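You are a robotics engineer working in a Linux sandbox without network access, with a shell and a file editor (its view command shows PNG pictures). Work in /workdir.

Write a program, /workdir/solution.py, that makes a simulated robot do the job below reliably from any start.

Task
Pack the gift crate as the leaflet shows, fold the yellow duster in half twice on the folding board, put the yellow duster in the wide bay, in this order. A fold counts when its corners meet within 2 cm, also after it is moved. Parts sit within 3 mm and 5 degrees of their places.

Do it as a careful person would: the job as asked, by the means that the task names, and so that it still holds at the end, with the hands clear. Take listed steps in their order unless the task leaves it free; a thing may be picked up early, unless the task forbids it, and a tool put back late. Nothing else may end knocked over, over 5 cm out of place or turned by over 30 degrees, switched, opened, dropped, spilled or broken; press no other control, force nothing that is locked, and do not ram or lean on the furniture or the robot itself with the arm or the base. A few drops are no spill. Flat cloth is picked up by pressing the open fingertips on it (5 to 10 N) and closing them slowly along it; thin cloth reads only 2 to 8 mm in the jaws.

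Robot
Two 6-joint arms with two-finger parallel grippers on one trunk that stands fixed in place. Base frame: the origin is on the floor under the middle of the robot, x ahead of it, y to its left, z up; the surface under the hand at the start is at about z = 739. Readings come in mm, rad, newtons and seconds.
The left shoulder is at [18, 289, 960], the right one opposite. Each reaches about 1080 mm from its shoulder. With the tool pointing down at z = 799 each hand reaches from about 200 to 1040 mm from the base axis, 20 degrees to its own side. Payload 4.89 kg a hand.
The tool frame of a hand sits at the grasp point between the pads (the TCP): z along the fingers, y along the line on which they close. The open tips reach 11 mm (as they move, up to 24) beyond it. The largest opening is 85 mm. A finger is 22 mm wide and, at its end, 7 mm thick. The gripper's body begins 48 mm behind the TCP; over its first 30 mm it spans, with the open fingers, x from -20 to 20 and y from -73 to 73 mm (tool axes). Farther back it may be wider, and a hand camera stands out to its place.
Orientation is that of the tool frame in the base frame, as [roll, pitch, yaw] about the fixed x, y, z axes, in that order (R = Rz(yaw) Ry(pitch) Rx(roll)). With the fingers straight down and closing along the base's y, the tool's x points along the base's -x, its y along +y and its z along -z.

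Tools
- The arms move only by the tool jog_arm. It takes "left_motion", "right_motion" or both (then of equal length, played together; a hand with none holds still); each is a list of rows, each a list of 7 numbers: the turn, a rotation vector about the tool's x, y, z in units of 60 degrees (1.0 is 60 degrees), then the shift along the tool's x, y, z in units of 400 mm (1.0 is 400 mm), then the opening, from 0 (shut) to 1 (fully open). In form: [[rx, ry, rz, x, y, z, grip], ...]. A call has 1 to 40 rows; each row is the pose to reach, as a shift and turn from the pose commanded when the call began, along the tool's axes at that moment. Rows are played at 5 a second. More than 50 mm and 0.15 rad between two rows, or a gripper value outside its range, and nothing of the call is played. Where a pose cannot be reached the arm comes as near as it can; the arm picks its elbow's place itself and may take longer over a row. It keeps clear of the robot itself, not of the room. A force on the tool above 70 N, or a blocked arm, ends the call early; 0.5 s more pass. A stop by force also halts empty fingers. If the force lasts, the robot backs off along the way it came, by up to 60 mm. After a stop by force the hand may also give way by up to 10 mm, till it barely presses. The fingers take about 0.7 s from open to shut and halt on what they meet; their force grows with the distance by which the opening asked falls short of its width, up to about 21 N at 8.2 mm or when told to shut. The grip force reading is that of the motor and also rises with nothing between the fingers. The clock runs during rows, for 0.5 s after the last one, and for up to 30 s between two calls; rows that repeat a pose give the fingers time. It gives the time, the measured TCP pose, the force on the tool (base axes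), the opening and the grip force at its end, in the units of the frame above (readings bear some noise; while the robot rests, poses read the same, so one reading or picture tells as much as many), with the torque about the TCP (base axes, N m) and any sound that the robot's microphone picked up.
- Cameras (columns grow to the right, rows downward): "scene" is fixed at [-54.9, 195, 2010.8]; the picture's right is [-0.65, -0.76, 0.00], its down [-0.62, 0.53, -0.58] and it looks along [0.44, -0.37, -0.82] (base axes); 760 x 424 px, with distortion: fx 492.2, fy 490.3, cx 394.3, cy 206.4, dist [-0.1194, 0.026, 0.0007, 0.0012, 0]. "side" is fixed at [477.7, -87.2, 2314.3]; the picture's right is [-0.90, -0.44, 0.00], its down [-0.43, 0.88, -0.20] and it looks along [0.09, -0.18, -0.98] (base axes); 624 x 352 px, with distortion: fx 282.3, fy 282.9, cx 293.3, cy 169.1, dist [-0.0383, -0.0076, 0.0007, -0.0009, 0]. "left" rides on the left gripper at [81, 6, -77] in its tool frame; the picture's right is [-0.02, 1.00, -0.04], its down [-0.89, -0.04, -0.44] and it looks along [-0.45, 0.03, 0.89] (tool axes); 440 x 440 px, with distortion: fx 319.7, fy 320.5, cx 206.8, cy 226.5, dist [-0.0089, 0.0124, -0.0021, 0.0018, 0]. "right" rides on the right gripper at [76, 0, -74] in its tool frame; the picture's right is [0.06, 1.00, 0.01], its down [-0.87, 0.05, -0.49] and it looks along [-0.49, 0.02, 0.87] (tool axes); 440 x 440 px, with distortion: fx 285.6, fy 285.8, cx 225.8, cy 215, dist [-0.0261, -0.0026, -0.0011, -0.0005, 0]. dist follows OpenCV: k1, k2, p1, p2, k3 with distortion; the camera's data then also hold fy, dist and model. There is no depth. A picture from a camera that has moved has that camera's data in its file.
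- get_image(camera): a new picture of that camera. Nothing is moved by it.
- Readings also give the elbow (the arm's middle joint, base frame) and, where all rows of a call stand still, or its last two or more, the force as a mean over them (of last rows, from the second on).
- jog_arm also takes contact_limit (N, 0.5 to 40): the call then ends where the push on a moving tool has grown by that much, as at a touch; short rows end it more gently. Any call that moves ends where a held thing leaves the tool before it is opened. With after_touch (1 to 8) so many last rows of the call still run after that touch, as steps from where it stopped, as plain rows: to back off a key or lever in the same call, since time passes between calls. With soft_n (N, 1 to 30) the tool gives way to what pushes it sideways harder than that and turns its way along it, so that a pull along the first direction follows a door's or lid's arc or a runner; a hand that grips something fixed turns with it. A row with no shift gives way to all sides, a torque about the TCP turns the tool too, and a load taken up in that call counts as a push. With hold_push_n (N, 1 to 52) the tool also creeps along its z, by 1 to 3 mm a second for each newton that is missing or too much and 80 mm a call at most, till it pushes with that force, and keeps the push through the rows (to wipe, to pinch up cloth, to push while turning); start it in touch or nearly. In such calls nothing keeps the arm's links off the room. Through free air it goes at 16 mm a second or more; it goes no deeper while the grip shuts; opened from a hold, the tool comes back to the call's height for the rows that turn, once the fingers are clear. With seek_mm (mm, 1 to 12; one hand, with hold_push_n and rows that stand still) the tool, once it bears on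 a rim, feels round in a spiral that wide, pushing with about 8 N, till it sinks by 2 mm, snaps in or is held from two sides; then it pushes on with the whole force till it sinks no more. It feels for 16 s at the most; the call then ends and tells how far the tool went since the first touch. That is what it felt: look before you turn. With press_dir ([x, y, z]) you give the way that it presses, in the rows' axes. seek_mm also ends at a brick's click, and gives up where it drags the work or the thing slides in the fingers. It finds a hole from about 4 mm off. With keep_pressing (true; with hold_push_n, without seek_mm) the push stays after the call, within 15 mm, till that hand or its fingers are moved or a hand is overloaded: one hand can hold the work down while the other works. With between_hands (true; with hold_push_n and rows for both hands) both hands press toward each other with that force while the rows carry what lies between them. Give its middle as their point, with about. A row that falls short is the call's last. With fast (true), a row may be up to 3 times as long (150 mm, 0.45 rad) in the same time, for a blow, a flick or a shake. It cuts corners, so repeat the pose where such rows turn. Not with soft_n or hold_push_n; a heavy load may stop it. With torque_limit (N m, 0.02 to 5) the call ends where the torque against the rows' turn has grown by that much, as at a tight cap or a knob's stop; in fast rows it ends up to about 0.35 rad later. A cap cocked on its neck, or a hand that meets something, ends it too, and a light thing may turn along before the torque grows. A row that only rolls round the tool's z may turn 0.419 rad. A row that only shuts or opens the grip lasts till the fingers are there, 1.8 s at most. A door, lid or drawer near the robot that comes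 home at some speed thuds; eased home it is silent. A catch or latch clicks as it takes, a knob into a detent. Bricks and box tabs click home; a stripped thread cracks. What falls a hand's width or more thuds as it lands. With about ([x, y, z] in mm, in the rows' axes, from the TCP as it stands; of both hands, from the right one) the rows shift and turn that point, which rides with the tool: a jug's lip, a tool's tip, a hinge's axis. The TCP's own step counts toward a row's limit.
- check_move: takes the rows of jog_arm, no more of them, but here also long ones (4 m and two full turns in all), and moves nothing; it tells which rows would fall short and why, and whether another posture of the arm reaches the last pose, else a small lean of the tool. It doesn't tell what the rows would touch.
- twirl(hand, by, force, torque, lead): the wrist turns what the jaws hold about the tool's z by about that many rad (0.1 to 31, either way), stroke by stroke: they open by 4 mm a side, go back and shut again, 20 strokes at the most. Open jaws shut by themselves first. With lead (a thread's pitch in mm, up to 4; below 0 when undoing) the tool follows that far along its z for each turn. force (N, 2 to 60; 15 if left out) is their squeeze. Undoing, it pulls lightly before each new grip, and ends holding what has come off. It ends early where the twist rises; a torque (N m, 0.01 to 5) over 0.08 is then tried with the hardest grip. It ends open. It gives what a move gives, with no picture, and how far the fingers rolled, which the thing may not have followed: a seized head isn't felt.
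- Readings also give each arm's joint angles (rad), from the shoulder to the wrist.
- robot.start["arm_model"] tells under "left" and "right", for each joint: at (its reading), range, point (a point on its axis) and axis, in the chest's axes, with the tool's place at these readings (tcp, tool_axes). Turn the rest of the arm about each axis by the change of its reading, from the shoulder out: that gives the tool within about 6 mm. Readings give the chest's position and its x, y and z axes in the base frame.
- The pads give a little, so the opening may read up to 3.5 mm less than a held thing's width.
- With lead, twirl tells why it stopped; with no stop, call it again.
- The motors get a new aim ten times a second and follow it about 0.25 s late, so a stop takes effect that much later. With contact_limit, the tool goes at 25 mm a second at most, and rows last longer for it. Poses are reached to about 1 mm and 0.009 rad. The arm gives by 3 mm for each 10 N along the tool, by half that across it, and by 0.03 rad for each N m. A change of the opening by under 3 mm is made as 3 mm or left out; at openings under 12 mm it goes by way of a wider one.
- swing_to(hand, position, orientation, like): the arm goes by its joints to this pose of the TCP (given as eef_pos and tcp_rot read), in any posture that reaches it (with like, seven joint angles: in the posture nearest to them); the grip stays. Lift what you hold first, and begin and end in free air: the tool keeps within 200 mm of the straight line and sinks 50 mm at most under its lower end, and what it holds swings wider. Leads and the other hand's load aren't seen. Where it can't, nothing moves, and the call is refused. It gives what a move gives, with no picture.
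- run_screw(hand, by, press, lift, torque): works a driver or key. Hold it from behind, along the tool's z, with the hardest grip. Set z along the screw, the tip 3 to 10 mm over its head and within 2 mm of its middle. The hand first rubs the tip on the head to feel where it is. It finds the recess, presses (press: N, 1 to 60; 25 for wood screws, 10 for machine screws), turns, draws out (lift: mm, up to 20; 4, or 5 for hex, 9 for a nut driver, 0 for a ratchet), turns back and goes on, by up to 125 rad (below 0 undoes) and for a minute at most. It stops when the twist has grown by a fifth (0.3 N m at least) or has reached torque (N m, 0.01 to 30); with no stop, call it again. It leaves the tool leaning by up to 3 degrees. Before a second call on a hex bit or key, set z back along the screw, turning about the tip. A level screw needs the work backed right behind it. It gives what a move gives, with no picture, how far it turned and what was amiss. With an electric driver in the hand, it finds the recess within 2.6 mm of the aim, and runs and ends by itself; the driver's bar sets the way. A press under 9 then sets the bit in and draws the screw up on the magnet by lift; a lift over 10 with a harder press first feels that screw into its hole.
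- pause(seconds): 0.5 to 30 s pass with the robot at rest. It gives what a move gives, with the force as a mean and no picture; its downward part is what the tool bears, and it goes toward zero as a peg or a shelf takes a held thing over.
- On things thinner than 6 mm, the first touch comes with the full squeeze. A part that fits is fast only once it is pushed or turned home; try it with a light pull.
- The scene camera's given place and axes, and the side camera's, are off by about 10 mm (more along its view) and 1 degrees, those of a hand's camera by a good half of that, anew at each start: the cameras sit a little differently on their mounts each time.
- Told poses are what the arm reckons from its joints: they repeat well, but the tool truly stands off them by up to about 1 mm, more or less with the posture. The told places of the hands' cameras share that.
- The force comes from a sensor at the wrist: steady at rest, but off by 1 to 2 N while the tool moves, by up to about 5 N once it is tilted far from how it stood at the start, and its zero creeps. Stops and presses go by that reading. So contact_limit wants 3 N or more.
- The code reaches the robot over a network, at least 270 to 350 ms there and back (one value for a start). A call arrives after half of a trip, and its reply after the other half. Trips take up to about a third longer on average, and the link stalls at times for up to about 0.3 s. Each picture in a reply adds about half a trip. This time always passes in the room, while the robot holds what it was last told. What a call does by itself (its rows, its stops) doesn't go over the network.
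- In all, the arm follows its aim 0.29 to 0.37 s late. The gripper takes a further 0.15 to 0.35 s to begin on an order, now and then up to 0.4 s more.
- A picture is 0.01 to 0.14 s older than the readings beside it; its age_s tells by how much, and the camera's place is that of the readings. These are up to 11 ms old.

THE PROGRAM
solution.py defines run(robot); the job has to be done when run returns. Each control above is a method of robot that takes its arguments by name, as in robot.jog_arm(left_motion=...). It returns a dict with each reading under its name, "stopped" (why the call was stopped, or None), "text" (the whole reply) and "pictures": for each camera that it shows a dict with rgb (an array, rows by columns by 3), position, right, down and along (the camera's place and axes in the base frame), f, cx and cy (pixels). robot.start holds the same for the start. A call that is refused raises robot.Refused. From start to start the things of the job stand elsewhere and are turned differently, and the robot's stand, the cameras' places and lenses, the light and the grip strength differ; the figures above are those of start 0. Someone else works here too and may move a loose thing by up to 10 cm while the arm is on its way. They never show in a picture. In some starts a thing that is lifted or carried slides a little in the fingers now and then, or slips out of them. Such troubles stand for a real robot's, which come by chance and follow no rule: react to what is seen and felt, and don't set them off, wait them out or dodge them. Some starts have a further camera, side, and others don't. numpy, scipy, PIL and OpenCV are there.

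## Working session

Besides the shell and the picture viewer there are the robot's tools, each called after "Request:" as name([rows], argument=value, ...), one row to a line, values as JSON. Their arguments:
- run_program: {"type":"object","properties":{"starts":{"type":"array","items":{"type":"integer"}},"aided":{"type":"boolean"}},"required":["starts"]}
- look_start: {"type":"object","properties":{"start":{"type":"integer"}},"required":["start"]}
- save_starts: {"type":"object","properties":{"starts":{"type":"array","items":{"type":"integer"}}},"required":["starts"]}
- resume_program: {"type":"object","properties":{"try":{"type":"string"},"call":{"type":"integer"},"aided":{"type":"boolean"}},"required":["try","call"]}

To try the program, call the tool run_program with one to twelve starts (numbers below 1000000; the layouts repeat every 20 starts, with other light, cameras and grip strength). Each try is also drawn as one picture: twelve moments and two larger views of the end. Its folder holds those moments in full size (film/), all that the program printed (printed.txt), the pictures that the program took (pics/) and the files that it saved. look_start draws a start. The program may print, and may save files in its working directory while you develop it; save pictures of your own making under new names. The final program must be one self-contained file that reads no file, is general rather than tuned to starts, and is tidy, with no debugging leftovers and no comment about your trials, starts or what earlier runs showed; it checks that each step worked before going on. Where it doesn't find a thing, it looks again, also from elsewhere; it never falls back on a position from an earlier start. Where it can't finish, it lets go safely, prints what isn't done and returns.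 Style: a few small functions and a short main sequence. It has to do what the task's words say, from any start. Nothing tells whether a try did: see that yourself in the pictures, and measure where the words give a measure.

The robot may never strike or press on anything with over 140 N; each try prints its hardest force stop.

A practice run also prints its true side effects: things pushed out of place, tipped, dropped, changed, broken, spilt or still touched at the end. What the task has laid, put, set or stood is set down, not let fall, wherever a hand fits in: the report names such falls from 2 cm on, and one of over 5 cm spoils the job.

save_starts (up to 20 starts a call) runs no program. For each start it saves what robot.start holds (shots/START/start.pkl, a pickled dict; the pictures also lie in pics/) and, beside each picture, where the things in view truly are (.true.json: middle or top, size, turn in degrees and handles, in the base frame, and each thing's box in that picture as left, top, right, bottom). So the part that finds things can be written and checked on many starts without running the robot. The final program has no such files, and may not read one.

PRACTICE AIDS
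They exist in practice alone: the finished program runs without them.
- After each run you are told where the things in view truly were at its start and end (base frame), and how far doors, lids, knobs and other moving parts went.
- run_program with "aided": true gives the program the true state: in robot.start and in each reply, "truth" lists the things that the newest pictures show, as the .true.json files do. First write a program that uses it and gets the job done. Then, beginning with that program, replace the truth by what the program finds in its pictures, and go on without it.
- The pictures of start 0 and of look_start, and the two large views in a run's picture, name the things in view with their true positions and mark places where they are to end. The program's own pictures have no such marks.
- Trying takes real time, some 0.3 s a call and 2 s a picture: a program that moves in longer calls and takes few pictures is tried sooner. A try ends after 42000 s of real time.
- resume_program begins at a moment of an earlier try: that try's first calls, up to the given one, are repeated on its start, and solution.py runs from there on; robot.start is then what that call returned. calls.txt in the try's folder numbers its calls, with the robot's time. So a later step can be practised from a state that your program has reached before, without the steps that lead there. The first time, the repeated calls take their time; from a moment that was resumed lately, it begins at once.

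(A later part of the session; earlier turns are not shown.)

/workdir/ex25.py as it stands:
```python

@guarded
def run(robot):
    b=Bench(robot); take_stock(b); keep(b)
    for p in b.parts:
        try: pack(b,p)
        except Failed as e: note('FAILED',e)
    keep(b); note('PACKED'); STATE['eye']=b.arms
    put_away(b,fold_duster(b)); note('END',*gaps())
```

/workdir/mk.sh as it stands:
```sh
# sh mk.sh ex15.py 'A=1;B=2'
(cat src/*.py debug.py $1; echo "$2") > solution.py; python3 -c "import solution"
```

```bash
cd /workdir && cat src/e_bench.py src/f_pack.py
```

```text
# ---------------------------------------------------------------- getting about

CRATE_AREA, RACK_AREA = [30, -285, 25], [104, -509, 35]  # where to look, in table axes
GOODS_AREA, LEAFLET_AREA = [-90, -530, 35], [300, -440, 95]


class Bench:
    """The two arms, and what is known about the table and the things on it."""

    def __init__(self, robot):
        self.robot = robot
        self.arms = self.left, self.right = Arm(robot, "left"), Arm(robot, "right")
        self.table = self.crate = None
        self.parts, self.packed = kit(), []

    def other(self, arm):
        return self.right if arm is self.left else self.left

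    def others(self, part):
        return [thing for thing in (self.crate, *self.parts) if thing is not part and thing.pose]

    def ahead(self, arm, point):
        """The direction from the arm's shoulder to a point, in degrees from the table's x."""
        return (bearing(point - arm.base) - self.table.yaw) / DEG

    def furniture(self):
        """The shelf beside the table, the wall behind it and the room that the leaflet may take."""
        return [Box(self.table, [65, -1500, -700], [600, -688, 1200]),
                Box(self.table, [490, -1500, -700], [900, 1500, 1200]),
                Box(self.table @ Pose([215, -285, 0], turn([0, 0.62, 0])), [0, -260, 0], [200, 260, 345])]

    def room(self, arm, pose):
        """How far the arm stays from the furniture."""
        spheres, hand = arm.spheres(pose), pose(hand_points(60))
        return min(min(box.distance(spheres).min() - 45, box.distance(hand).min() + 15) for box in self.furniture())

    def aloft(self, pose, height):
        """The pose, raised if need be till all of the hand is this high over the table."""
        return pose + UP * max(0, self.table.p[2] + height - pose(hand_points(0))[:, 2].min())

    def route(self, arm, start, goal, height):
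        """Stops on a way over the things on the table that keeps off the furniture, or None."""
        up, over = (within_reach(arm, self.aloft(pose, height)) for pose in (start, goal))
        front = self.table([-130, -330, height + 70])
        round_shoulder = [tool(arm.base + [280, 400, 100], 60 * DEG)] * int(min(start.p[0], goal.p[0]) < arm.base[0])
        for detour in ([], [Pose(front, up.R)], [Pose(front, over.R)], [Pose(front, up.R), Pose(front, over.R)]):
            stops = [start, up, *round_shoulder, *detour, over, goal]
            poses = [pose for a, b in zip(stops, stops[1:]) for pose in arm.line(a, b, arm.steps(a, b, BRISK))]
            least = min(20, self.room(arm, start) - 2)
            if all(arm.reaches(pose, slack=1) and self.room(arm, pose) > least for pose in poses):
                return poses
        return None

    def travel(self, arm, goal, opening=None, height=115, step=BRISK):
        """Go to a pose in free air; the other arm makes way. Returns why the arm stopped early, or None."""
        poses = self.route(arm, arm.pose, goal, height)
        if poses is None:
            raise Failed(f"the {arm.name} arm has no free way")
        if self.crowded(arm, poses):
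            self.park(self.other(arm))
        return arm.move(*poses, opening=opening, step=step + 0.01 * (step > SLOW))

    def crowded(self, arm, poses):
        other = self.other(arm)
        theirs = np.vstack([other.spheres(other.pose), other.pose.p])
        ours = np.vstack([np.vstack([arm.spheres(pose), pose.p]) for pose in poses])
        return np.linalg.norm(ours[:, None] - theirs, axis=-1).min() < 200 and not self.parked(other)

    def parked(self, arm):
        return np.linalg.norm(arm.pose.p - arm.rest.p) < 20

    def park(self, arm):
        if not self.parked(arm):
            arm.move(*(self.route(arm, arm.pose, arm.rest, 130) or [self.aloft(arm.pose, 130)]), step=BRISK + 0.01)

    def view(self, arm, target, distance, yaw, slant, height=105):
        """A picture of a place given in table axes, from near the direction asked for, or None."""
        for more in (0, 8, 16, 24):
            pose = arm.viewpoint(self.table(target), distance, self.table.yaw + yaw * DEG, (slant + more) * DEG)
            pose = self.aloft(pose, height)
            if arm.reaches(pose) and self.room(arm, pose) > 35 and self.route(arm, arm.pose, pose, height):
                self.travel(arm, pose, None, height)
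                return arm.look()
        return None

    def views(self, arm, target, directions):
        pictures = [self.view(arm, target, *direction) for direction in directions]
        return [picture for picture in pictures if picture]


def find_table(bench):
    """Place the table by its folding board, seen from above; look further round if it isn't under the left hand."""
    arm, rough_z = bench.left, 740
    pictures = [arm.picture]
    places = [[550, 300, rough_z], [550, 500, rough_z], [650, 150, rough_z], [450, 350, rough_z]]
    for place in places:
        table, clearness = spot_board(pictures, rough_z)
        poses = [arm.viewpoint(table.p if clearness > 0.3 else place, 420, 0, slant * DEG) for slant in (0, 10, 20, 30)]
        pose = next(filter(arm.reaches, poses), poses[-1])
        if bench.crowded(arm, [pose]):
            bench.right.move(bench.right.pose + [350 - bench.right.pose.p[0], 0, 0])
        arm.move(pose, step=BRISK)
        pictures.append(arm.look())
        table, clearness = spot_board(pictures[-1:], rough_z)
        if clearness > 0.55:
            bench.table = fit_board(pictures, table)
            return pictures
    raise Failed("the folding board is not to be seen")


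def circle_crate(bench, arm):
    """Pictures of the crate's part of the table from all round."""
    ahead = bench.ahead(arm, bench.table(CRATE_AREA))
    return bench.views(arm, CRATE_AREA, [(330, ahead - 100, 10), (300, ahead - 60, 38), (400, ahead - 20, 5),
                                         (330, ahead + 20, 40), (280, ahead + 60, 30), (330, ahead + 100, 10),
                                         (380, 0, 0)])


# ---------------------------------------------------------------- finding the parts

CLEAR_MATCH, FAINT_MATCH = 0.38, 0.2
RACK_FLOOR = 5.0


def find_crate(bench, pictures):
    crate = Crate()
    area, yaws, scales = bench.table @ level([-10, -285, 0]), np.arange(-24, 25, 1.5), np.arange(0.9, 1.15, 0.02)
    crate.spot(pictures[::2], area, (120, 110), yaws, scales, cell=2)
    scales = crate.scale + np.arange(-0.02, 0.021, 0.008)
    if crate.spot(pictures[1::2], crate.pose, (8, 8), np.arange(-1.5, 2, 0.5), scales) < CLEAR_MATCH:
        raise Failed("the crate is not to be seen")
    crate.fit(pictures, lift=3, growth=0.02)
    return crate


def spot_part(bench, part, pictures):
    """Look for a part in pictures of the rack or the table. Tells whether it is there."""
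    others = bench.others(part)
    taken = [bench.crate.bulk()] + [box for other in others for box in other.solids()]
    ground = bench.table + UP * (bench.crate.pose.p[2] - bench.table.p[2])
    if isinstance(part, Slat):
        area, half_size, yaws = level([*RACK_AREA[:2], RACK_FLOOR * part.scale]), (105, 50), range(82, 99)
    else:
        area, half_size, yaws = level([45, -515, 0]), (245, 165), range(0, 90, 4) if isinstance(part, Pot) else [0]
    score = part.spot(pictures, ground @ area, half_size, yaws, taken=taken)
    note("spot", part.name, round(score, 2))
    if score < CLEAR_MATCH:
        part.pose = None
        return False
    part.fit(pictures, others)
    return True


def take_stock(bench):
    """Look all round, set the cameras right and find the crate and its parts."""
    pictures, around, rack = find_table(bench), {}, []
    bench.park(bench.right)
    for arm in bench.arms:
        around[arm] = circle_crate(bench, arm)
        pictures += around[arm] + bench.views(arm, LEAFLET_AREA, [(260, -arm.side * 20, 45)])
        rack += bench.views(arm, RACK_AREA, [(260, 0, 35), (260, -arm.side * 45, 20), (300, 0, 5)])
    goods = view_goods(bench, 0)
    calibrate(bench.arms, pictures + rack + goods)
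    bench.table = fit_board(pictures[:9], bench.table)
    for arm in bench.arms:
        arm.grey = table_grey(around[arm], bench.table)
    bench.crate = find_crate(bench, around[bench.left] + around[bench.right])
    for part in bench.parts:
        part.scale = bench.crate.scale
        spot_part(bench, part, rack if isinstance(part, Slat) else goods)
    for part in bench.parts:
        if part.pose and isinstance(part, Slat) and part.slots:
            face_right_way(bench, part, rack)


def view_goods(bench, turned):
    near = [(350, turned + yaw, slant) for yaw, slant in ((0, 0), (60, 20), (-60, 20), (0, 25))]
    far = [(350, turned - 30, 35), (350, turned, 45)]
    return bench.views(bench.right, GOODS_AREA, near) + bench.views(bench.right, [130, -610, 35], far)


def face_right_way(bench, slat, pictures):
    """Tell by its slots which way round a divider stands."""
    for direction in ((240, 0, 38), (220, 15, 30), (220, -15, 45), None):
        contrast = slat.slot_contrast(pictures, bench.others(slat)) if pictures else 0
        note("slots", round(contrast, 2))
        if abs(contrast) > 0.05:
            slat.pose = slat.pose @ level([0, 0, 0], np.pi * (contrast < 0))
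            return
        pictures = direction and bench.views(bench.right, bench.table.local(slat.pose(15 * UP)), [direction])
    raise Failed(f"the slots of the {slat.name} are not to be seen")


def search(bench, part):
    """Find a part that is not where it was last seen."""
    for turned in (0, 25, -25):
        if isinstance(part, Slat):
            pictures = bench.views(bench.right, RACK_AREA, [(280, turned, 35), (280, turned + 45, 20), (320, 0, 5)])
        else:
            pictures = view_goods(bench, turned)
        if spot_part(bench, part, pictures):
            if isinstance(part, Slat) and part.slots:
                face_right_way(bench, part, pictures)
            return
    raise Failed(f"the {part.name} is not to be found")


def confirm(bench, part, pictures):
    """Refine a part's pose in close pictures. Tells whether it is still there."""
    before = part.pose
    score = part.spot(pictures, part.pose, (10, 10), [0] if isinstance(part, Round) else range(-6, 7))
    share = part.fit(pictures, bench.others(part), lift=0.3 if len(pictures) > 1 else 1e-4)
    note("confirm", "%.2f %.2f" % (score, share), before.local(part.pose.p).round(1), err(part))
    if score < FAINT_MATCH:
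        part.pose = None
    return part.pose is not None


def track_crate(bench, arm, picture, leeway=0.0):
    """Follow the crate and what is in it, once it is off by the leeway. Tells whether the picture was enough."""
    crate, before = bench.crate, bench.crate.pose
    share = crate.fit([picture], bench.others(crate), lift=0.3)
    shift = np.linalg.norm(crate.pose.p - before.p)
    note("crate", "%.2f" % share, before.local(crate.pose.p).round(1), err(crate))
    steady = share > 0.35 and shift < 4
    if not steady:
        ahead = bench.ahead(arm, before.p)
        pictures = bench.views(arm, bench.table.local(before.p), [(400, ahead + yaw, 10, 180) for yaw in (-40, 40, 0)])
        if crate.spot(pictures, before, (120, 120), np.arange(-30, 31, 1.5), cell=2) < FAINT_MATCH:
            raise Failed("the crate is not to be seen")
        crate.spot(pictures, crate.pose, (4, 4), np.arange(-1.5, 2, 0.5))
        crate.fit(pictures)
        note("REFOUND crate", err(crate))
    elif shift < leeway:
        crate.pose = before
    for part in bench.packed:
        part.pose = crate.pose @ before.inverse() @ part.pose
    return steady


def close_view(bench, arm, part, like):
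    """Pictures, one or none, from close above a part, with the hand turned as in the pose given."""
    yaw = (bearing(-like.R[:, 0]) - bench.table.yaw) / DEG
    return bench.views(arm, bench.table.local(part.pose(part.scale * part.height * UP)), [(220, yaw, 0)])


# ---------------------------------------------------------------- packing

def clearance(pose, opening, obstacles):
    """How far the hand stays from the obstacles on its way straight down to the pose."""
    points = pose(hand_points(opening)) + np.arange(0, 61, 12)[:, None, None] * UP
    return min(box.distance(points).min() for box in obstacles)


def grip_on(part, pitch):
    """The tool's pose in the frame of a part that it holds as deeply as it may."""
    depth = part.scale * (part.height - part.hold[2])
    pose = tool(part.scale * np.array(part.hold) + depth / 2 * UP, 0, pitch * DEG)
    past_middle = (depth / 2 - 11 * abs(np.sin(pitch * DEG))) / np.cos(pitch * DEG)
    return pose @ Pose([0, 0, past_middle - tip_reach(part.scale * part.width)])


def best_stance(bench, arm, part, frames, pitch, opening):
    """Of several frames of the part, the one in which this grip is easiest, and how easy."""
    obstacles = [box for other in bench.others(part) for box in other.solids()]
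    stances = [(-np.inf, None)]
    for frame in frames:
        pose = frame @ grip_on(part, pitch)
        over = bench.aloft(pose, carrying_height(part))
        if arm.reaches(pose) and arm.reaches(over):
            room, gap = min(bench.room(arm, pose), bench.room(arm, over)), clearance(pose, opening, obstacles)
            if room > 22 and gap > 0:
                _, stretch, roll = arm.posture(pose)
                strain = abs(roll) + max(stretch - 760, 0) / 20
                stances.append((2 * min(gap, 5) + min(room, 60) / 10 - strain, frame))
    return max(stances, key=lambda stance: stance[0])


def carrying_height(part):
    return part.scale * (105 + part.hold[2]) + 10


def openings(part):
    """The jaws' opening to take a part and to let go of it."""
    width = part.scale * part.width
    return width + 16, max(width + 5, 15)


def plan_transfer(bench, part, goal, arms=None):
    """The arm and its poses to take the part and to set it at the goal, or None."""
    best = (-np.inf, None)
    for arm, pitch in itertools.product(arms or bench.arms, range(-40, 41, 10)):
        for grip_turns in [part.grip_turns] if len(part.turns) > 1 else zip(part.grip_turns):
            frames = ([pose @ level([0, 0, 0], angle * DEG) for angle in grip_turns] for pose in (part.pose, goal))
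            (ease, start), (more, end) = (best_stance(bench, arm, part, choice, pitch, opening)
                                          for choice, opening in zip(frames, openings(part)))
            ease += more - (pitch / 14) ** 2 - 2 * bench.parked(arm)
            if ease > best[0]:
                best = ease, (arm, start @ grip_on(part, pitch), end @ grip_on(part, pitch))
    return best[1]


def seat_of(bench, part):
    x, y, angle = bench.parts[part]
    return bench.crate.pose @ level(bench.crate.scale * np.array([x, y, Crate.FLOOR]), angle * DEG)


def pick_up(bench, part, arm, grip):
    """Look at the part and take it with the grip that is given in its frame. Tells whether the jaws hold it."""
    start = part.pose @ grip
    pictures = close_view(bench, arm, part, start)
    bench.travel(arm, bench.aloft(start, 105), FULL_OPENING, 105)
    if not confirm(bench, part, [arm.look()]) or not confirm(bench, part, pictures + [arm.picture]):
        return False
    arm.move(arm.pose, opening=openings(part)[0])
    stopped = arm.move(part.pose @ grip, step=5, contact_limit=7)
    if not stopped:
        arm.move(arm.pose, opening=0)
    note("grip", stopped, arm.width, inhand(part, arm, grip))
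    if stopped or abs(arm.width + 0.5 - part.scale * part.width) > 3:
        withdraw(bench, arm, openings(part)[0])
        return False
    arm.load = [box.corners() for box in part.solids(grip.inverse())]
    part.pose = None
    arm.move(arm.pose + 20 * UP, step=8)
    return True


def withdraw(bench, arm, opening):
    arm.load = []
    arm.move(arm.pose, opening=opening)
    arm.move(arm.pose, arm.pose + 25 * UP, step=12)
    arm.move(bench.aloft(arm.pose, 105))
    arm.move(arm.pose, opening=FULL_OPENING)


def touch_down(arm, pose, limit):
    """Go down to the pose till something bears. Returns how far above the pose that was."""
    if arm.pose.p[2] < pose.p[2] + 14 or not arm.move(pose + 8 * UP, step=4, contact_limit=limit):
        arm.move(pose + -4 * UP, step=3, contact_limit=limit)
    return arm.pose.p[2] - pose.p[2]


def sway(arm, pose, width):
    """Rock the two ends of a board from side to side, each at its own pace, while bearing down lightly."""
    beat = np.r_[np.linspace(0, 1, 33), 1, 1]
    near, far = (width * np.sin(2 * np.pi * swings * beat) for swings in (4, 3))
    arm.play([level(pose.p + pose.R[:, 1] * (a + b) / 2 - depth * UP, (a - b) / 160) @ Pose(np.zeros(3), pose.R)
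              for a, b, depth in zip(near, far, 5 * beat)], contact_limit=14)


def board_load(arm):
    """The upward force on the held board, and the force at one of its ends that would tilt it as hard."""
    return np.array([arm.force[2], arm.torque @ arm.pose.R[:, 1] / 80])


def slot_in(slat, arm, pose):
    """Lower a board into its grooves, feeling for them at the rim. Tells whether it went all the way in."""
    free, rim = board_load(arm), slat.scale * (Crate.RIM - Crate.FLOOR)
    for width, along in ((1.5, 0), (3, 0), (2, 3), (2, -3), (4, 0)):
        aim = pose + along * unit(np.cross(pose.R[:, 1], UP))
        arm.move(aim + (arm.pose.p[2] - pose.p[2]) * UP, aim + (rim - 1) * UP, step=4, contact_limit=4)
        entry = arm.pose.p[2] - pose.p[2]
        sway(arm, arm.pose, width)
        note("  load", round(entry - rim, 1), board_load(arm) - free)
        if np.abs(board_load(arm) - free).max() < 2.5:
            return entry - touch_down(arm, Pose([*arm.pose.p[:2], pose.p[2]], pose.R), 7) > 0.8 * rim
        note("down", round(entry, 1))
        arm.move(arm.pose + 10 * UP, step=4)
    return False


def set_in_bay(bench, part, arm, grip):
    """Stand the held part in the wide bay, where it can be taken afresh."""
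    bay = bench.crate.bay() @ Pose([-8, 0, 0])
    for frame in (bay @ level([0, 0, 0], angle * DEG) for angle in part.grip_turns):
        over = bench.aloft(frame @ grip, carrying_height(part))
        if arm.reaches(frame @ grip) and bench.route(arm, arm.pose, over, carrying_height(part)):
            bench.travel(arm, over, None, carrying_height(part), SLOW)
            if touch_down(arm, frame @ grip, 15) > 3:
                arm.move(arm.pose, opening=part.scale * part.width + 7)
                touch_down(arm, frame @ grip + 4 * UP, 8)
                arm.move(arm.pose, opening=0)
            part.pose = frame
            return withdraw(bench, arm, openings(part)[0])
    raise Failed(f"the {part.name} cannot be set down")


def bring_over(bench, part, arm, grip, seated):
    """Carry the part to just over its place; seated is the tool's pose there. Tells whether it is still held."""
    high, low = carrying_height(part), part.scale * (Crate.RIM - Crate.FLOOR + 20) * UP
    aside, sightings = [25 * (seated.p[0] < 0), 0, 0], 0  # keeps the crate's front in view
    for _ in range(6):
        end = bench.crate.pose @ (seated + aside)
        stopped = bench.travel(arm, end + low if sightings else bench.aloft(end, high), None, high, SLOW)
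        arm.look()
        note("held", arm.width, inhand(part, arm, grip))
        if stopped or arm.width < 2:
            return False
        steady = track_crate(bench, arm, arm.picture, leeway=0 if isinstance(part, Slat) else 2.5)
        sightings = sightings + 1 if steady else 0
        if sightings == 2:
            return not arm.move(*[bench.crate.pose @ seated + low] * 3, step=10)
    raise Failed("the crate does not keep still")


def press_home(bench, slat, arm):
    """Press on a board with the shut fingers, which also tells how high it stands."""
    top = slat.pose(slat.scale * np.array([slat.hold[0], 0, slat.height]))
    lowest = arm.pose([np.clip(-110 * arm.pose.R[2, 0], -11, 11), 0, tip_reach(0)])
    over, touching = arm.pose, arm.pose + (top - lowest)
    arm.move(over, opening=0)
    slat.pose = slat.pose + touch_down(arm, touching, 8) * UP
    arm.move(over)
    arm.move(over, opening=FULL_OPENING)


def is_seated(bench, part, arm):
    """Check a part against its place: a board by touch, and goods from above."""
    if isinstance(part, Slat):
        press_home(bench, part, arm)
    pictures = close_view(bench, arm, part, arm.pose) or [arm.look()]
    track_crate(bench, arm, pictures[0])
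    if isinstance(part, Slat):
        note("SET", part.name, seat_err(part))
        note("home", round(seat_of(bench, part).local(part.pose.p)[2], 1))
        return abs(seat_of(bench, part).local(part.pose.p)[2]) < 3.2
    if not confirm(bench, part, pictures):
        return False
    off = seat_of(bench, part).inverse() @ part.pose
    askew = 0 if isinstance(part, Round) else abs(wrap(off.yaw, np.pi / 2)) / DEG
    note("SET", part.name, off.p[:2].round(1), round(askew, 1), seat_err(part))
    return np.hypot(*off.p[:2]) < 2.0 and askew < 3.5


def transfer(bench, part):
    """Take the part from where it was last seen and set it in its place. Tells whether it sits there."""
    plan = plan_transfer(bench, part, seat_of(bench, part))
    if plan is None:
        raise Failed(f"no hand gets at the {part.name}")
    arm, start, end = plan
    grip, seated = part.pose.inverse() @ start, bench.crate.pose.inverse() @ end
    note("PLAN", part.name, arm.name, round(np.arcsin(-start.R[2, 0]) / DEG))
    if not pick_up(bench, part, arm, grip):
        return False
    if not bring_over(bench, part, arm, grip, seated):
        note("LOST")
        withdraw(bench, arm, FULL_OPENING)
        return False
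    end = bench.crate.pose @ seated
    if not (slot_in(part, arm, end) if isinstance(part, Slat) else touch_down(arm, end, 5) < 25):
        note("BLOCKED", inhand(part, arm, grip))
        arm.move(end + 70 * UP, step=8)
        set_in_bay(bench, part, arm, grip)
        return False
    note("down", round(arm.pose.p[2] - end.p[2], 1), inhand(part, arm, grip))
    part.pose = bench.crate.pose @ seated @ grip.inverse()
    withdraw(bench, arm, openings(part)[1])
    return is_seated(bench, part, arm)


def pack(bench, part):
    for _ in range(6):
        if part.pose is None:
            search(bench, part)
        if transfer(bench, part):
            bench.packed.append(part)
            part.pose = seat_of(bench, part)
            if isinstance(part, Slat):
                bench.crate.add_top(bench.crate.pose.local(part.pose(part.scale * part.top)) / part.scale)
            return
    raise Failed(f"the {part.name} does not go in")
```

```bash
cd /workdir && cat src/g_clothsee.py src/h_cloth.py src/i_fold.py
```

```text
# ---------------------------------------------------------------- seeing the duster

DUSTER = 262.0  # about the length of its sides
FIRM_HALF = BOARD_HALF - 13  # a fingertip chatters on the board's very edge


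def toward(degrees):
    return heading(degrees * DEG)[:2]


def table_front(picture, table):
    """The x of the table's front edge: the first line on the way out from the board."""
    xs = np.arange(-175, -250, -0.5)
    tone, clear = picture.sample(table(sheet(xs, np.arange(-150, 200))))
    step = np.median(np.abs(np.gradient(cv2.blur(tone, (15, 1)), axis=0)).sum(-1) * clear, axis=1)
    first = (step > 0.3 * step.max()).argmax()
    return xs[first + step[first:first + 8].argmax()]


class Cloth:
    """The duster's outline from above, in table axes, with the tightest box round it and its corners."""

    def __init__(self, picture, table, hidden=()):
        points = sheet(np.arange(-280, 280), np.arange(-260, 340), BOARD_TOP + 3)
        tone, clear = picture.sample(table(points))
        red, blue = np.moveaxis(chroma(cv2.GaussianBlur(tone, (0, 0), 1) - picture.owner.grey), -1, 0)
        yellow = clear & (red > 0.02) & (blue < -0.25)
        for box in hidden:
            yellow &= ~box.hides(table(points), picture.pose.p)
        labels, count = ndimage.label(ndimage.binary_opening(yellow, iterations=2))
        on_board = np.abs(points[..., :2]).max(-1) < BOARD_HALF
        sizes = ndimage.sum(on_board, labels, np.arange(1, count + 1))
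        if not count or sizes.max() < 3000:
            raise Failed("the duster is not to be seen on the folding board")
        self.mask = ndimage.binary_fill_holes(labels == 1 + sizes.argmax())
        self.points, self.depth = points[..., :2], ndimage.distance_transform_edt(self.mask)
        self.area, self.centre = self.mask.sum(), self.points[self.mask].mean(0)
        trace = max(cv2.findContours(np.uint8(self.mask), cv2.RETR_EXTERNAL, cv2.CHAIN_APPROX_NONE)[0], key=len)
        self.outline = ndimage.gaussian_filter1d(self.points[trace[:, 0, 1], trace[:, 0, 0]], 2, axis=0, mode="wrap")
        middle, size, angle = cv2.minAreaRect(np.float32(self.outline))
        self.middle, self.yaw = np.array(middle), 10 + wrap(angle - 10, 90)
        self.size = np.roll(size, round((angle - self.yaw) / 90))
        self.fill = self.area / self.size.prod()
        self.corners = np.array([self.tip(self.yaw + angle) for angle in (45, 135, 225, 315)])
        self.sides = np.linalg.norm(self.corners - np.roll(self.corners, -1, 0), axis=1)
        self.bulge = self.area / max(cv2.contourArea(np.float32(self.corners)), 1)

    def tip(self, direction):
        """The point that juts out most that way."""
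        jut = self.outline - (np.roll(self.outline, 20, 0) + np.roll(self.outline, -20, 0)) / 2
        return self.outline[((self.outline + 1.5 * jut) @ toward(direction)).argmax()]

    def along_edge(self, corner, distance, direction):
        """Of the outline's points at this distance from a corner, the one that lies farthest that way."""
        miss = np.abs(np.linalg.norm(self.outline - corner, axis=1) - distance)
        return self.outline[(self.outline @ toward(direction) - 20 * miss).argmax()]

    def foothold(self, target, yaw=0, bite=0, margin=9):
        """The place nearest to the target where both fingertips stand well on the cloth and on the board."""
        firm = (self.depth >= margin) & (np.abs(self.points).max(-1) < FIRM_HALF)
        finger = np.round(toward(yaw + 90) * bite / 2).astype(int)
        places = self.points[firm & np.roll(firm, finger, (0, 1)) & np.roll(firm, -finger, (0, 1))]
        return places[np.linalg.norm(places - target, axis=1).argmin()]

    def midline(self, direction):
        """The ends of the line that halves the cloth and runs about that way."""
        middles = (self.corners + np.roll(self.corners, -1, 0)) / 2
        first = (unit(middles - np.roll(middles, 2, 0)) @ toward(direction)).argmax()
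        return middles[first], middles[first - 2]


# ---------------------------------------------------------------- handling cloth

def see_duster(bench, place=(0, 0)):
    bench.park(bench.right)
    bench.left.move(bench.left.pose, opening=FULL_OPENING)
    return Cloth(bench.view(bench.left, [*place, 0], 400, 0, 0), bench.table, [bench.crate.bulk()])


def over_board(bench, place, height=0, yaw=0):
    """An upright frame this high over the folding board; the place and the yaw, in degrees, are in table axes."""
    return bench.table @ level([*place, BOARD_TOP + height], yaw * DEG)


def fingertips(pitch):
    """The tool's pose with its shut fingertips standing on the origin, tipped forward by so many degrees."""
    pose = tool([0, 0, 0], 0, pitch * DEG)
    return pose + -pose.R @ [np.clip(pitch / 2, -8, 8), 0, tip_reach(0)]


def steady_pitch(bench, places):
    """An upright hand chatters when it presses close to its own shoulder, so there it leans away from it."""
    farthest = np.linalg.norm(np.array(places) - bench.table.local(bench.left.base)[:2], axis=1).max()
    return np.interp(farthest, [680, 870], [-33, 0])


def tip_load(arm):
    """The upward force on the fingertips, and by how much the one on the tool's +y side bears more than the other."""
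    torque = arm.torque - np.cross(arm.pose.R[:, 2] * tip_reach(arm.opening), arm.force)
    return np.array([arm.force[2], torque @ np.cross(arm.pose.R[:, 1], UP) / (arm.opening / 2 + 4)])


def press(grips, push):
    """Set the fingertips down and load them evenly, to about this many newtons a hand."""
    move({arm: [pose + 8 * UP] * 4 for arm, pose in grips.items()}, step=20)
    free = {arm: tip_load(arm) for arm in grips}
    goals = {arm: pose + UP * (tip_reach(arm.opening) - tip_reach(0) + 1 - 0.25 * push) for arm, pose in grips.items()}
    for _ in range(8):
        move({arm: [pose] * 4 for arm, pose in goals.items()}, step=5)
        lack = {arm: ([push, 0] + free[arm] - tip_load(arm)) * [1, arm.opening > 20] for arm in grips}
        if all((np.abs(v) < [1.5 + 0.12 * push, 1 + 0.15 * push]).all() for v in lack.values()):
            break
        for arm, (force, lean) in lack.items():
            tip = arm.pose([0, 0, tip_reach(arm.opening)])
            roll = turn(np.cross(arm.pose.R[:, 1], UP) * np.clip(-0.022 * lean / push, -0.03, 0.03))
            goals[arm] = Pose(tip, roll) @ (arm.pose + -tip) + -UP * np.clip(0.33 * force, -4, 5)
    note("  load", _, *[(tip_load(arm) - free[arm]).round() for arm in grips])


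def insist(goals, opening=None, step=12):
    """A move that goes on when a fold of the cloth drops off the fingers."""
    for _ in range(3):
        stopped = move(goals, opening, step)
        if not stopped or "left the tool" not in stopped:
            return


def approach(bench, arm, pose, opening):
    way = bench.route(arm, arm.pose, pose, 115 if bench.parked(arm) else 30)
    if way is None or arm.move(*way, opening=opening, step=BRISK + 0.01):
        raise Failed(f"the {arm.name} hand does not get to the duster")


def within_reach(arm, pose):
    """The pose, leant about its fingertips toward the arm's shoulder or away from it, as far as is needed."""
    tip = pose([0, 0, tip_reach(0)])
    axis = unit(np.cross(tip - arm.base, UP)) * np.sign(np.linalg.norm(tip - arm.base) - 600)
    for angle in np.arange(0, 56) * DEG:
        leant = Pose(tip, turn(axis * angle)) @ (pose + -tip)
        if arm.reaches(leant) and arm.posture(leant)[1] > 200:
            return leant
    raise Failed(f"the work lies out of the {arm.name} hand's reach")


# ---------------------------------------------------------------- spreading the duster

def slide(bench, stages, opening, push):
    """Press the left fingertips on the cloth and slide it through stages of place and yaw."""
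    arm, hand = bench.left, fingertips(steady_pitch(bench, [place for place, _ in stages]))
    start, *way = (over_board(bench, place, 0, yaw) @ hand for place, yaw in stages)
    approach(bench, arm, start + 38 * UP, opening)
    press({arm: start}, push)
    sunk = arm.pose.p - start.p
    for pose in way:
        insist({arm: [pose + sunk]})
    insist({arm: [arm.pose + 40 * UP]}, step=20)
    return see_duster(bench, np.multiply(stages[-1][0], [0.45, 0.35]) - [25, 0])


def pull(bench, cloth, place, *way, twist=0):
    """Draw the cloth along a way by a place on its edge; press further in if it does not follow."""
    yaws = np.linspace(-twist / 2, twist / 2, 1 + len(way))
    for margin in (12, 20, 28):
        start, before = cloth.foothold(place, margin=margin), cloth
        cloth = slide(bench, list(zip((start, *way), yaws)), 0, 6)
        if np.linalg.norm(cloth.centre - before.centre) > 0.15 * np.linalg.norm(way[-1] - start) - 10:
            break
    return cloth


def draw_out(bench, cloth):
    """Pull the heap by its left side toward the front, so that this edge trails out straight."""
    near_half = cloth.outline[cloth.outline[:, 0] < cloth.centre[0] + 10]
    cloth = pull(bench, cloth, near_half[(near_half @ toward(92)).argmax()], [-FIRM_HALF, 135])
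    return pull(bench, cloth, cloth.along_edge(cloth.tip(135), 70, 60), [-FIRM_HALF, 140])


def quarter_turn(bench, cloth):
    """Bring the left edge round to the far side and pull it straight."""
    cloth = pull(bench, cloth, cloth.along_edge(cloth.tip(135), 175, 70), [100, 120], [135, 60], [125, -70])
    return pull(bench, cloth, cloth.tip(70), [125, 138])


def dangle(bench, cloth, y):
    """Hold the far side and pay the rest out over the table's edge, where it falls open; then draw it back."""
    corner = cloth.tip(50)
    along = unit(cloth.along_edge(corner, 170, -20) - corner)
    yaw = bearing(along) / DEG + 90
    place = cloth.foothold(corner + 132 * along - 48 * toward(yaw), yaw, 88)
    return slide(bench, [(place, yaw), ([0, y], 0), ([-FIRM_HALF, y], -2), ([-60, y], -2), ([45, y], 0)], 80, 14)


def is_flat(cloth):
    return cloth.sides.min() > 0.935 * max(*cloth.sides, DUSTER) and cloth.bulge < 1.09


def spread(bench, cloth, y):
    if cloth.area < 45000:
        cloth = draw_out(bench, cloth)
    for turned in (True, False, True, False, True, True, False):
        cloth = dangle(bench, quarter_turn(bench, cloth) if turned else cloth, np.clip(y, 5, 35))
        note("ROUND", *gaps())
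        if is_flat(cloth):
            break
    return cloth


# ---------------------------------------------------------------- folding the duster

OVERHANG, BITE = 23, 14  # how far an edge is slid past the table's, and how much of it the jaws take
INSET, LONE_INSET = 30, 52  # from a corner to the jaws, with two hands and with one
WIDE = 72  # the jaws' opening as they go round the edge
LEANS = {"left": (30, 45, 55), "right": (0, 15, 30, 45)}
TURN = ((0.2, 48, 20), (0.5, 92, -10), (0.8, 50, -30), (1, 16, -30))  # the edge's way: share, height and slant
TRUNK = Box(Pose([0, 0, 0]), [-300, -530, 700], [180, 530, 820])


class Hold:
    """A hand that takes an edge of the cloth by its faces at this y.

    It slants back from the table and leans out to its own side; at the table's edge it is turned that way
    by the skew in place of so much of the lean, which keeps its wrist higher. The angles are in degrees.
    """

    def __init__(self, bench, arm, y, lean, skew, slant):
        self.bench, self.arm, self.lean, self.skew, self.slant = bench, arm, lean, skew, slant
        self.place = np.array([bench.front - 4, y])

    def pose(self, place, height, slant, opening=0, yaw=0, skew=0):
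        """With the near fingertip at the place."""
        side, corner = self.arm.side, [np.clip(-self.lean / 2, -9, 9), 0, tip_reach(opening)]
        frame = over_board(self.bench, place, height, yaw - side * skew) @ Pose([0, 0, 0], turn([0, -slant * DEG, 0]))
        return frame @ tool([opening / 2, 0, 0], side * 90 * DEG, (skew - self.lean) * DEG) @ Pose(corner).inverse()

    def scoop(self, opening=WIDE):
        """The way down in front of the table and up under the cloth."""
        low, slant = max(-33, 11 - WIDE * np.sin(self.slant * DEG)), self.slant
        stops = ((26, 20, 25), (24, -28, min(slant, 38)), ((48 - slant) / 5, low, slant), (0, -4, slant))
        return [self.pose(self.place - [out, 0], height, slant, opening, 0, self.skew) for out, height, slant in stops]

    def raised(self):
        """Holding the edge up, out of the other arm's way."""
        return self.pose(self.place + [3, 0], 10, 15)

    def stops(self):
        return self.scoop() + [self.scoop(0)[-1], self.raised()]

    def room(self, pose, opening):
        """The margin that the arm has to the trunk, the other shoulder, the table and the things on it."""
        arm, bench, other = self.arm, self.bench, self.bench.other(self.arm)
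        if not arm.reaches(pose):
            return -99
        spheres, hand, shoulder = arm.spheres(pose), pose(hand_points(opening)), other.shoulder(other.rest)
        return min(arm.posture(pose)[1] - 155, TRUNK.distance(spheres).min() - 22,
                   cdist(spheres, shoulder).min() - 125, cdist(hand, shoulder).min() - 80,
                   Box(bench.table, [bench.front, -700, -60], [500, 900, 0]).distance(spheres).min() - 65,
                   min(box.distance(hand).min() for thing in bench.others(None) for box in thing.solids()) - 10)

    def lowest_slant(self, place, height, slant):
        """The first slant, from this one up, at which the hand gets to the place."""
        return next((s for s in range(slant, 50, 5) if self.room(self.pose(place, height, s), 16) > -5), 99)

    def strain(self):
        """How awkward it is to take the edge and lay it on the far one."""
        room = min(self.room(pose, WIDE) for pose in self.stops())
        if room < -8:
            return np.inf
        return (self.lowest_slant(self.place + [245, 0], 14, -30) + 2 * (48 - self.slant) + self.skew / 5
                + abs(self.lean - 30) / 5 + 3 * max(20 - room, 0))


def holds_at(bench, arm, y, leans=None):
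    return [Hold(bench, arm, y, lean, skew, slant) for lean in leans or LEANS[arm.name]
            for skew in range(0, min(lean, 30) + 1, 15) for slant in (48, 40)]


def best_place(bench, offsets, ys):
    """Where along the table's edge these hands, at their offsets from it, fold most easily, and the strain there."""
    strains = [sum(min(map(Hold.strain, holds_at(bench, arm, y + off))) for arm, off in offsets.items()) for y in ys]
    return min(zip(ndimage.maximum_filter1d(strains, 3) + np.abs(np.subtract(ys, 15)) / 3, ys))


def reach_out(bench, holds):
    """Bring the hand to the table's edge for the easiest of these holds that the arm can manage."""
    for hold in sorted(holds, key=Hold.strain):
        arm, stops = hold.arm, hold.stops()
        way = hold.strain() < np.inf and bench.route(arm, arm.pose, stops[0], 115)
        if way and arm.can_follow(way + stops):
            arm.move(*way, opening=WIDE, step=BRISK + 0.01)
            note("hold", arm.name, round(hold.place[1]), hold.lean, hold.skew, hold.slant, round(hold.strain()))
            return hold
    raise Failed("no hand gets at the duster's edge")


def near_edge(cloth, inset):
    """The point of the near edge this far from its left corner, or from its right one if below 0."""
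    return cloth.along_edge(cloth.corners[1 if inset > 0 else 2], abs(inset), 180 + 45 * np.sign(inset))


def offer(bench, cloth, edge, yaw, y, opening=72):
    """Slide the cloth out of this yaw till a point of its edge juts over the table's, with the cloth's middle at y."""
    goal = bench.front - OVERHANG
    ahead = 6 - FIRM_HALF - goal + (edge - cloth.centre) @ toward(yaw)
    grip = cloth.foothold(cloth.centre + ahead * toward(yaw), yaw, opening + 8)
    x = goal + (grip - edge) @ toward(yaw)
    note("edge", edge, round(yaw))
    return slide(bench, [(grip, yaw), ([(grip[0] + x) / 2, y], 0), ([x, y], 0)], opening, 12)


def take_edge(hold):
    """Scoop the edge up and shut the jaws on it. Tells whether they hold it."""
    arm = hold.arm
    if arm.move(*hold.scoop()[1:], step=12):
        return False
    for width in (54, 36, 18, 0):
        insist({arm: [hold.scoop(width)[-1]]}, width, step=5)
    insist({arm: [hold.raised()]}, step=8)
    note("took", arm.width, *gaps()); arm.look()
    return arm.width > 0.4


def put_back(hold):
    insist({hold.arm: [hold.raised(), hold.scoop(0)[-1]]}, step=10)
    insist({hold.arm: [hold.scoop(18)[-1]]}, 18)
    insist({hold.arm: [hold.scoop(18)[0], hold.bench.aloft(hold.scoop(18)[0], 60)]})


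def turn_over(goals):
    """Carry the held edge over like a page, so that the lower half stays put, and let go. Tells whether it held."""
    def go(share, height, slant, step):
        poses = {}
        for hold, goal in goals.items():
            place = hold.place + share * (goal - hold.place)
            poses[hold.arm] = [hold.pose(place, height, min(hold.lowest_slant(place, height, slant), 48))]
        insist(poses, step=step)
        note("p", share, [hold.arm.width for hold in goals], *gaps())

    for stage in TURN:
        if min(hold.arm.width for hold in goals) < 0.4:
            return False
        go(*stage, 10)
    insist({hold.arm: [hold.arm.pose] for hold in goals}, 16)
    go(1.09, 22, -30, 5)
    go(1.05, 70, 0, 15)
    watch()
    return True


def fold(bench, cloth, insets):
    """Lay the near edge on the far one. Each hand takes it this far from the left corner, or from the right if below 0."""
    far_left, near_left, near_right, far_right = cloth.corners
    bench.park(bench.other(next(iter(insets))))
    goals, taken = {}, True
    for arm, inset in insets.items():
        near, far = (near_left, far_left) if inset > 0 else (near_right, far_right)
        if taken:
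            hold = reach_out(bench, holds_at(bench, arm, near[1] - inset))
            goals[hold], taken = far - [BITE, inset + 2], take_edge(hold)
    if not (taken and turn_over(goals)):
        note("PUT BACK")
        insist({hold.arm: [hold.pose(hold.place + [60, 0], 60, 20)] for hold in goals if taken})
        for hold in reversed(goals):
            put_back(hold)
            bench.park(hold.arm)
    return see_duster(bench, [-50, cloth.centre[1]])


def pat(bench, cloth, corners, layers):
    """Lay curled corners flat with the fingertips, coming down on them from the inside."""
    arm = bench.left
    for corner in corners:
        outward = cloth.yaw + 45 + 90 * corner
        start, end = (over_board(bench, cloth.corners[corner] - (7 + rise) * toward(outward), layers - 0.5 + rise,
                                 wrap(outward + 90, 180)) @ fingertips(0) for rise in (36, 0))
        approach(bench, arm, within_reach(arm, start), 0)
        insist({arm: [within_reach(arm, pose) for pose in (end, end, end, end + 40 * UP)]}, step=7)
        note("pat", *gaps())
    return see_duster(bench, [-50, cloth.centre[1]])


def first_fold(bench, cloth, y):
    if abs(cloth.centre[1] - y) > 15:
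        cloth = dangle(bench, cloth, y)
    left, right = near_edge(cloth, INSET), near_edge(cloth, -INSET)
    cloth = offer(bench, cloth, (left + right) / 2, bearing(left - right) / DEG - 90, (cloth.centre[1] + y) / 2)
    return pat(bench, fold(bench, cloth, {bench.right: -INSET, bench.left: INSET}), (3, 0), 2)


def lengthwise(cloth):
    """The direction of the once-folded cloth, in degrees."""
    return bearing(np.subtract(*cloth.midline(20))) / DEG


def turn_strip(bench, cloth, y):
    """Pull the once-folded cloth round by its ends till it lies along x with its open side on the right."""
    cloth = pull(bench, cloth, cloth.midline(80)[0], [60, 120], [135, y / 2 + 40], twist=-40)
    note("turn", *gaps())
    for x in (-140, 135, -140, 135, -140):
        end = cloth.midline(200 if x < 0 else 20)[0]
        cloth = pull(bench, cloth, end, [x, y] + (end - [x, y]) * [0.5, 0.15], [x, y], twist=-lengthwise(cloth))
        note("turn", *gaps())
        if x < 0 and all(abs(end[1] - y) < 26 for end in cloth.midline(0)):
            break
    return cloth


def second_fold(bench, cloth):
    plans = [(best_place(bench, {arm: -15}, range(-70, 91, 10)), arm) for arm in bench.arms[::-1]]
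    (_, y), arm = min(plans, key=lambda plan: plan[0])
    note("fold2", arm.name, y)
    cloth = turn_strip(bench, cloth, y)
    cloth = offer(bench, cloth, near_edge(cloth, -LONE_INSET), lengthwise(cloth), y)
    return pat(bench, fold(bench, cloth, {arm: -LONE_INSET}), (3,), 4)


def put_away(bench, cloth):
    """Take the packet by its last fold and trail it over the crate's wall into the bay."""
    cloth = offer(bench, cloth, cloth.midline(180)[0], cloth.yaw, -60, 36)
    bench.park(bench.left)
    hold = reach_out(bench, holds_at(bench, bench.right, cloth.middle[1] - 10, leans=(0, 15, 25)))
    bay = bench.table.inverse() @ bench.crate.bay()
    take_edge(hold)
    tail, end = hold.place + [90, 0], BITE - cloth.size[0] / 2 - 3
    way = [hold.pose(tail - 72 * toward(yaw), 70, 32, 0, yaw) for yaw in np.linspace(0, 90 + bay.yaw / DEG, 5)]
    way += [hold.pose(bay([5, y, 0])[:2], height, slant, 0, 90 + bay.yaw / DEG)
            for y, height, slant in ((110, 64, 35), (55, 62, 35), (5, 44, 35), (-30, 29, 25), (end, 17, 3))]
    for pose in way:
        insist({hold.arm: [within_reach(hold.arm, pose)]}, step=10)
        note("c", hold.arm.width, *gaps())
    watch()
    insist({hold.arm: [hold.arm.pose]}, 18)
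    insist({hold.arm: [hold.arm.pose + 40 * UP]}, step=5)
    hold.arm.move(bench.aloft(hold.arm.pose, 115))
    hold.arm.move(hold.arm.pose, opening=FULL_OPENING)
    return bench.view(hold.arm, bay.p, 300, 60, 0)
```

```bash
cd /workdir && sh mk.sh ex25.py '' && cat csum.sh psum.py t_by.py t_sel.py | head -120
```

```text
# sh csum.sh 039 [pattern]
for d in runs/$1*; do echo "== $d rounds $(grep -c ROUND $d/notes.txt)"; grep -v 'left the tool.*insist slide' $d/notes.txt | grep -E "${2:-!!|>>|CRASH|pinched|laid|FOLD|SLID|BAY}" | cut -c1-170; done
# compact summary of packing runs: per part  ARMpitch|max in-hand error|down|true seat error ; plus all unusual lines
import sys,re,glob,numpy as np
num=lambda s:[float(x) for x in re.findall(r'-?\d+\.?\d*',s[s.rindex('('):])] if '(' in s else [0]*5
for d in sorted(glob.glob(f'runs/{sys.argv[1]}*')):
    out=[]; odd=[]; cs=[]; ps=[]; name=''
    for l in open(d+'/notes.txt'):
        w=l.split()
        if len(w)<2 or not w[0].isdigit(): odd.append(l.strip()[:110]); continue
        k=w[1]
        if k=='PACKED': out.append('t='+w[0]); break
        if k=='PLAN': name=w[2]; out.append(' '+w[2][:2]+w[-2][0].upper())
        elif k=='down' and len(w)==3:
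            if float(w[2])>4: out.append('~%d,'%float(w[2]))
        elif k in('grip','held','down'):
            e=num(l)
            if k=='down' and (np.linalg.norm(e[:3])>4 or e[4]>2 or abs(float(w[2]))>3) or (k=='grip' and w[2]!='None'): odd.append(name+': '+l.strip()[:110])
        elif k=='SET': e=num(l); out.append('%.1f'%np.linalg.norm(e[:2])+('/z%d'%e[2] if abs(e[2])>3 else '')+('/y%d'%e[3] if abs(e[3])>2 else '')+('/t%d'%e[4] if e[4]>1 else ''))
        elif k=='home': out.append('h%s'%w[2])
        elif k=='crate': cs.append(float(w[2]))
        elif k=='confirm':
            ps.append(float(w[2]))
            if float(w[2])<.33 or np.linalg.norm(num(l)[:2])>2.3: odd.append(name+': '+l.strip())
        elif k=='spot':
            ps.append(float(w[-1]))
            if out: odd.append(l.strip())
        elif k not in('slots','SWAY'): odd.append(l.strip()[:330 if k=="CRASH" else 120])
    print(d[5:],''.join(out),'| min crate %.2f part %.2f'%(min(cs+[1]),min(ps+[1])))
    for o in odd[:int(sys.argv[2]) if len(sys.argv)>2 else 14]: print('     ',o)
# python3 t_by.py SCALE COLS run:func:i,j ...
from dev import *
exec(use('a_','b_','c_'))
ims=[]
for a in sys.argv[3:]:
    pat,fn,idx=a.split(':')
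    for d in sorted(glob.glob('runs/'+pat)):
        L=[(p,l) for p,l in looks(globals(),d) if not fn or fn in l['by']]
        for i in idx.split(','):
            p,l=min(L,key=lambda v:abs(v[1]['t']-float(i[1:]))) if i[0]=='t' else L[int(i)]
            im=p.rgb.copy(); cv2.putText(im,f'{d.split("start")[1]} t{l["t"]:.0f} {l["arm"][0]}',(2,22),0,.8,(0,255,255),2); ims.append(im)
sc=float(sys.argv[1]); save('v/a.png',cv2.resize(tile(ims,int(sys.argv[2])),None,fx=sc,fy=sc,interpolation=cv2.INTER_AREA))
# python3 t_sel.py SCALE COLS run:i,j ...   (indices into see_duster looks)
from dev import *
exec(use('a_','b_','c_','g_'))
ims=[]; sc=float(sys.argv[1]); cols=int(sys.argv[2])
for a in sys.argv[3:]:
    pat,idx=a.split(':')
    for d in sorted(glob.glob('runs/'+pat),key=lambda d:int(d.split('start')[1])):
        L=[(p,l) for p,l in looks(globals(),d) if 'see_duster' in l['by']]
        for i in (range(len(L)) if idx=='' else map(int,idx.split(','))):
            if not -len(L)<=i<len(L): ims.append(np.zeros((400,400,3),np.uint8)); continue
            p,l=L[i]; table=level(l['table'][:3],l['table'][3]); T=get(l['truth'] or [],'duster'); C=table.local(T[0]['own_corners']) if T else np.zeros((0,3))
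            ims.append(clothim(globals(),p,table,None,C,txt=f'{d.split("start")[1]} #{i} t{l["t"]:.0f} {T[0]["lies_open"] if T else ""}'))
save('v/a.png',cv2.resize(tile(ims,cols),None,fx=sc,fy=sc,interpolation=cv2.INTER_AREA))
```

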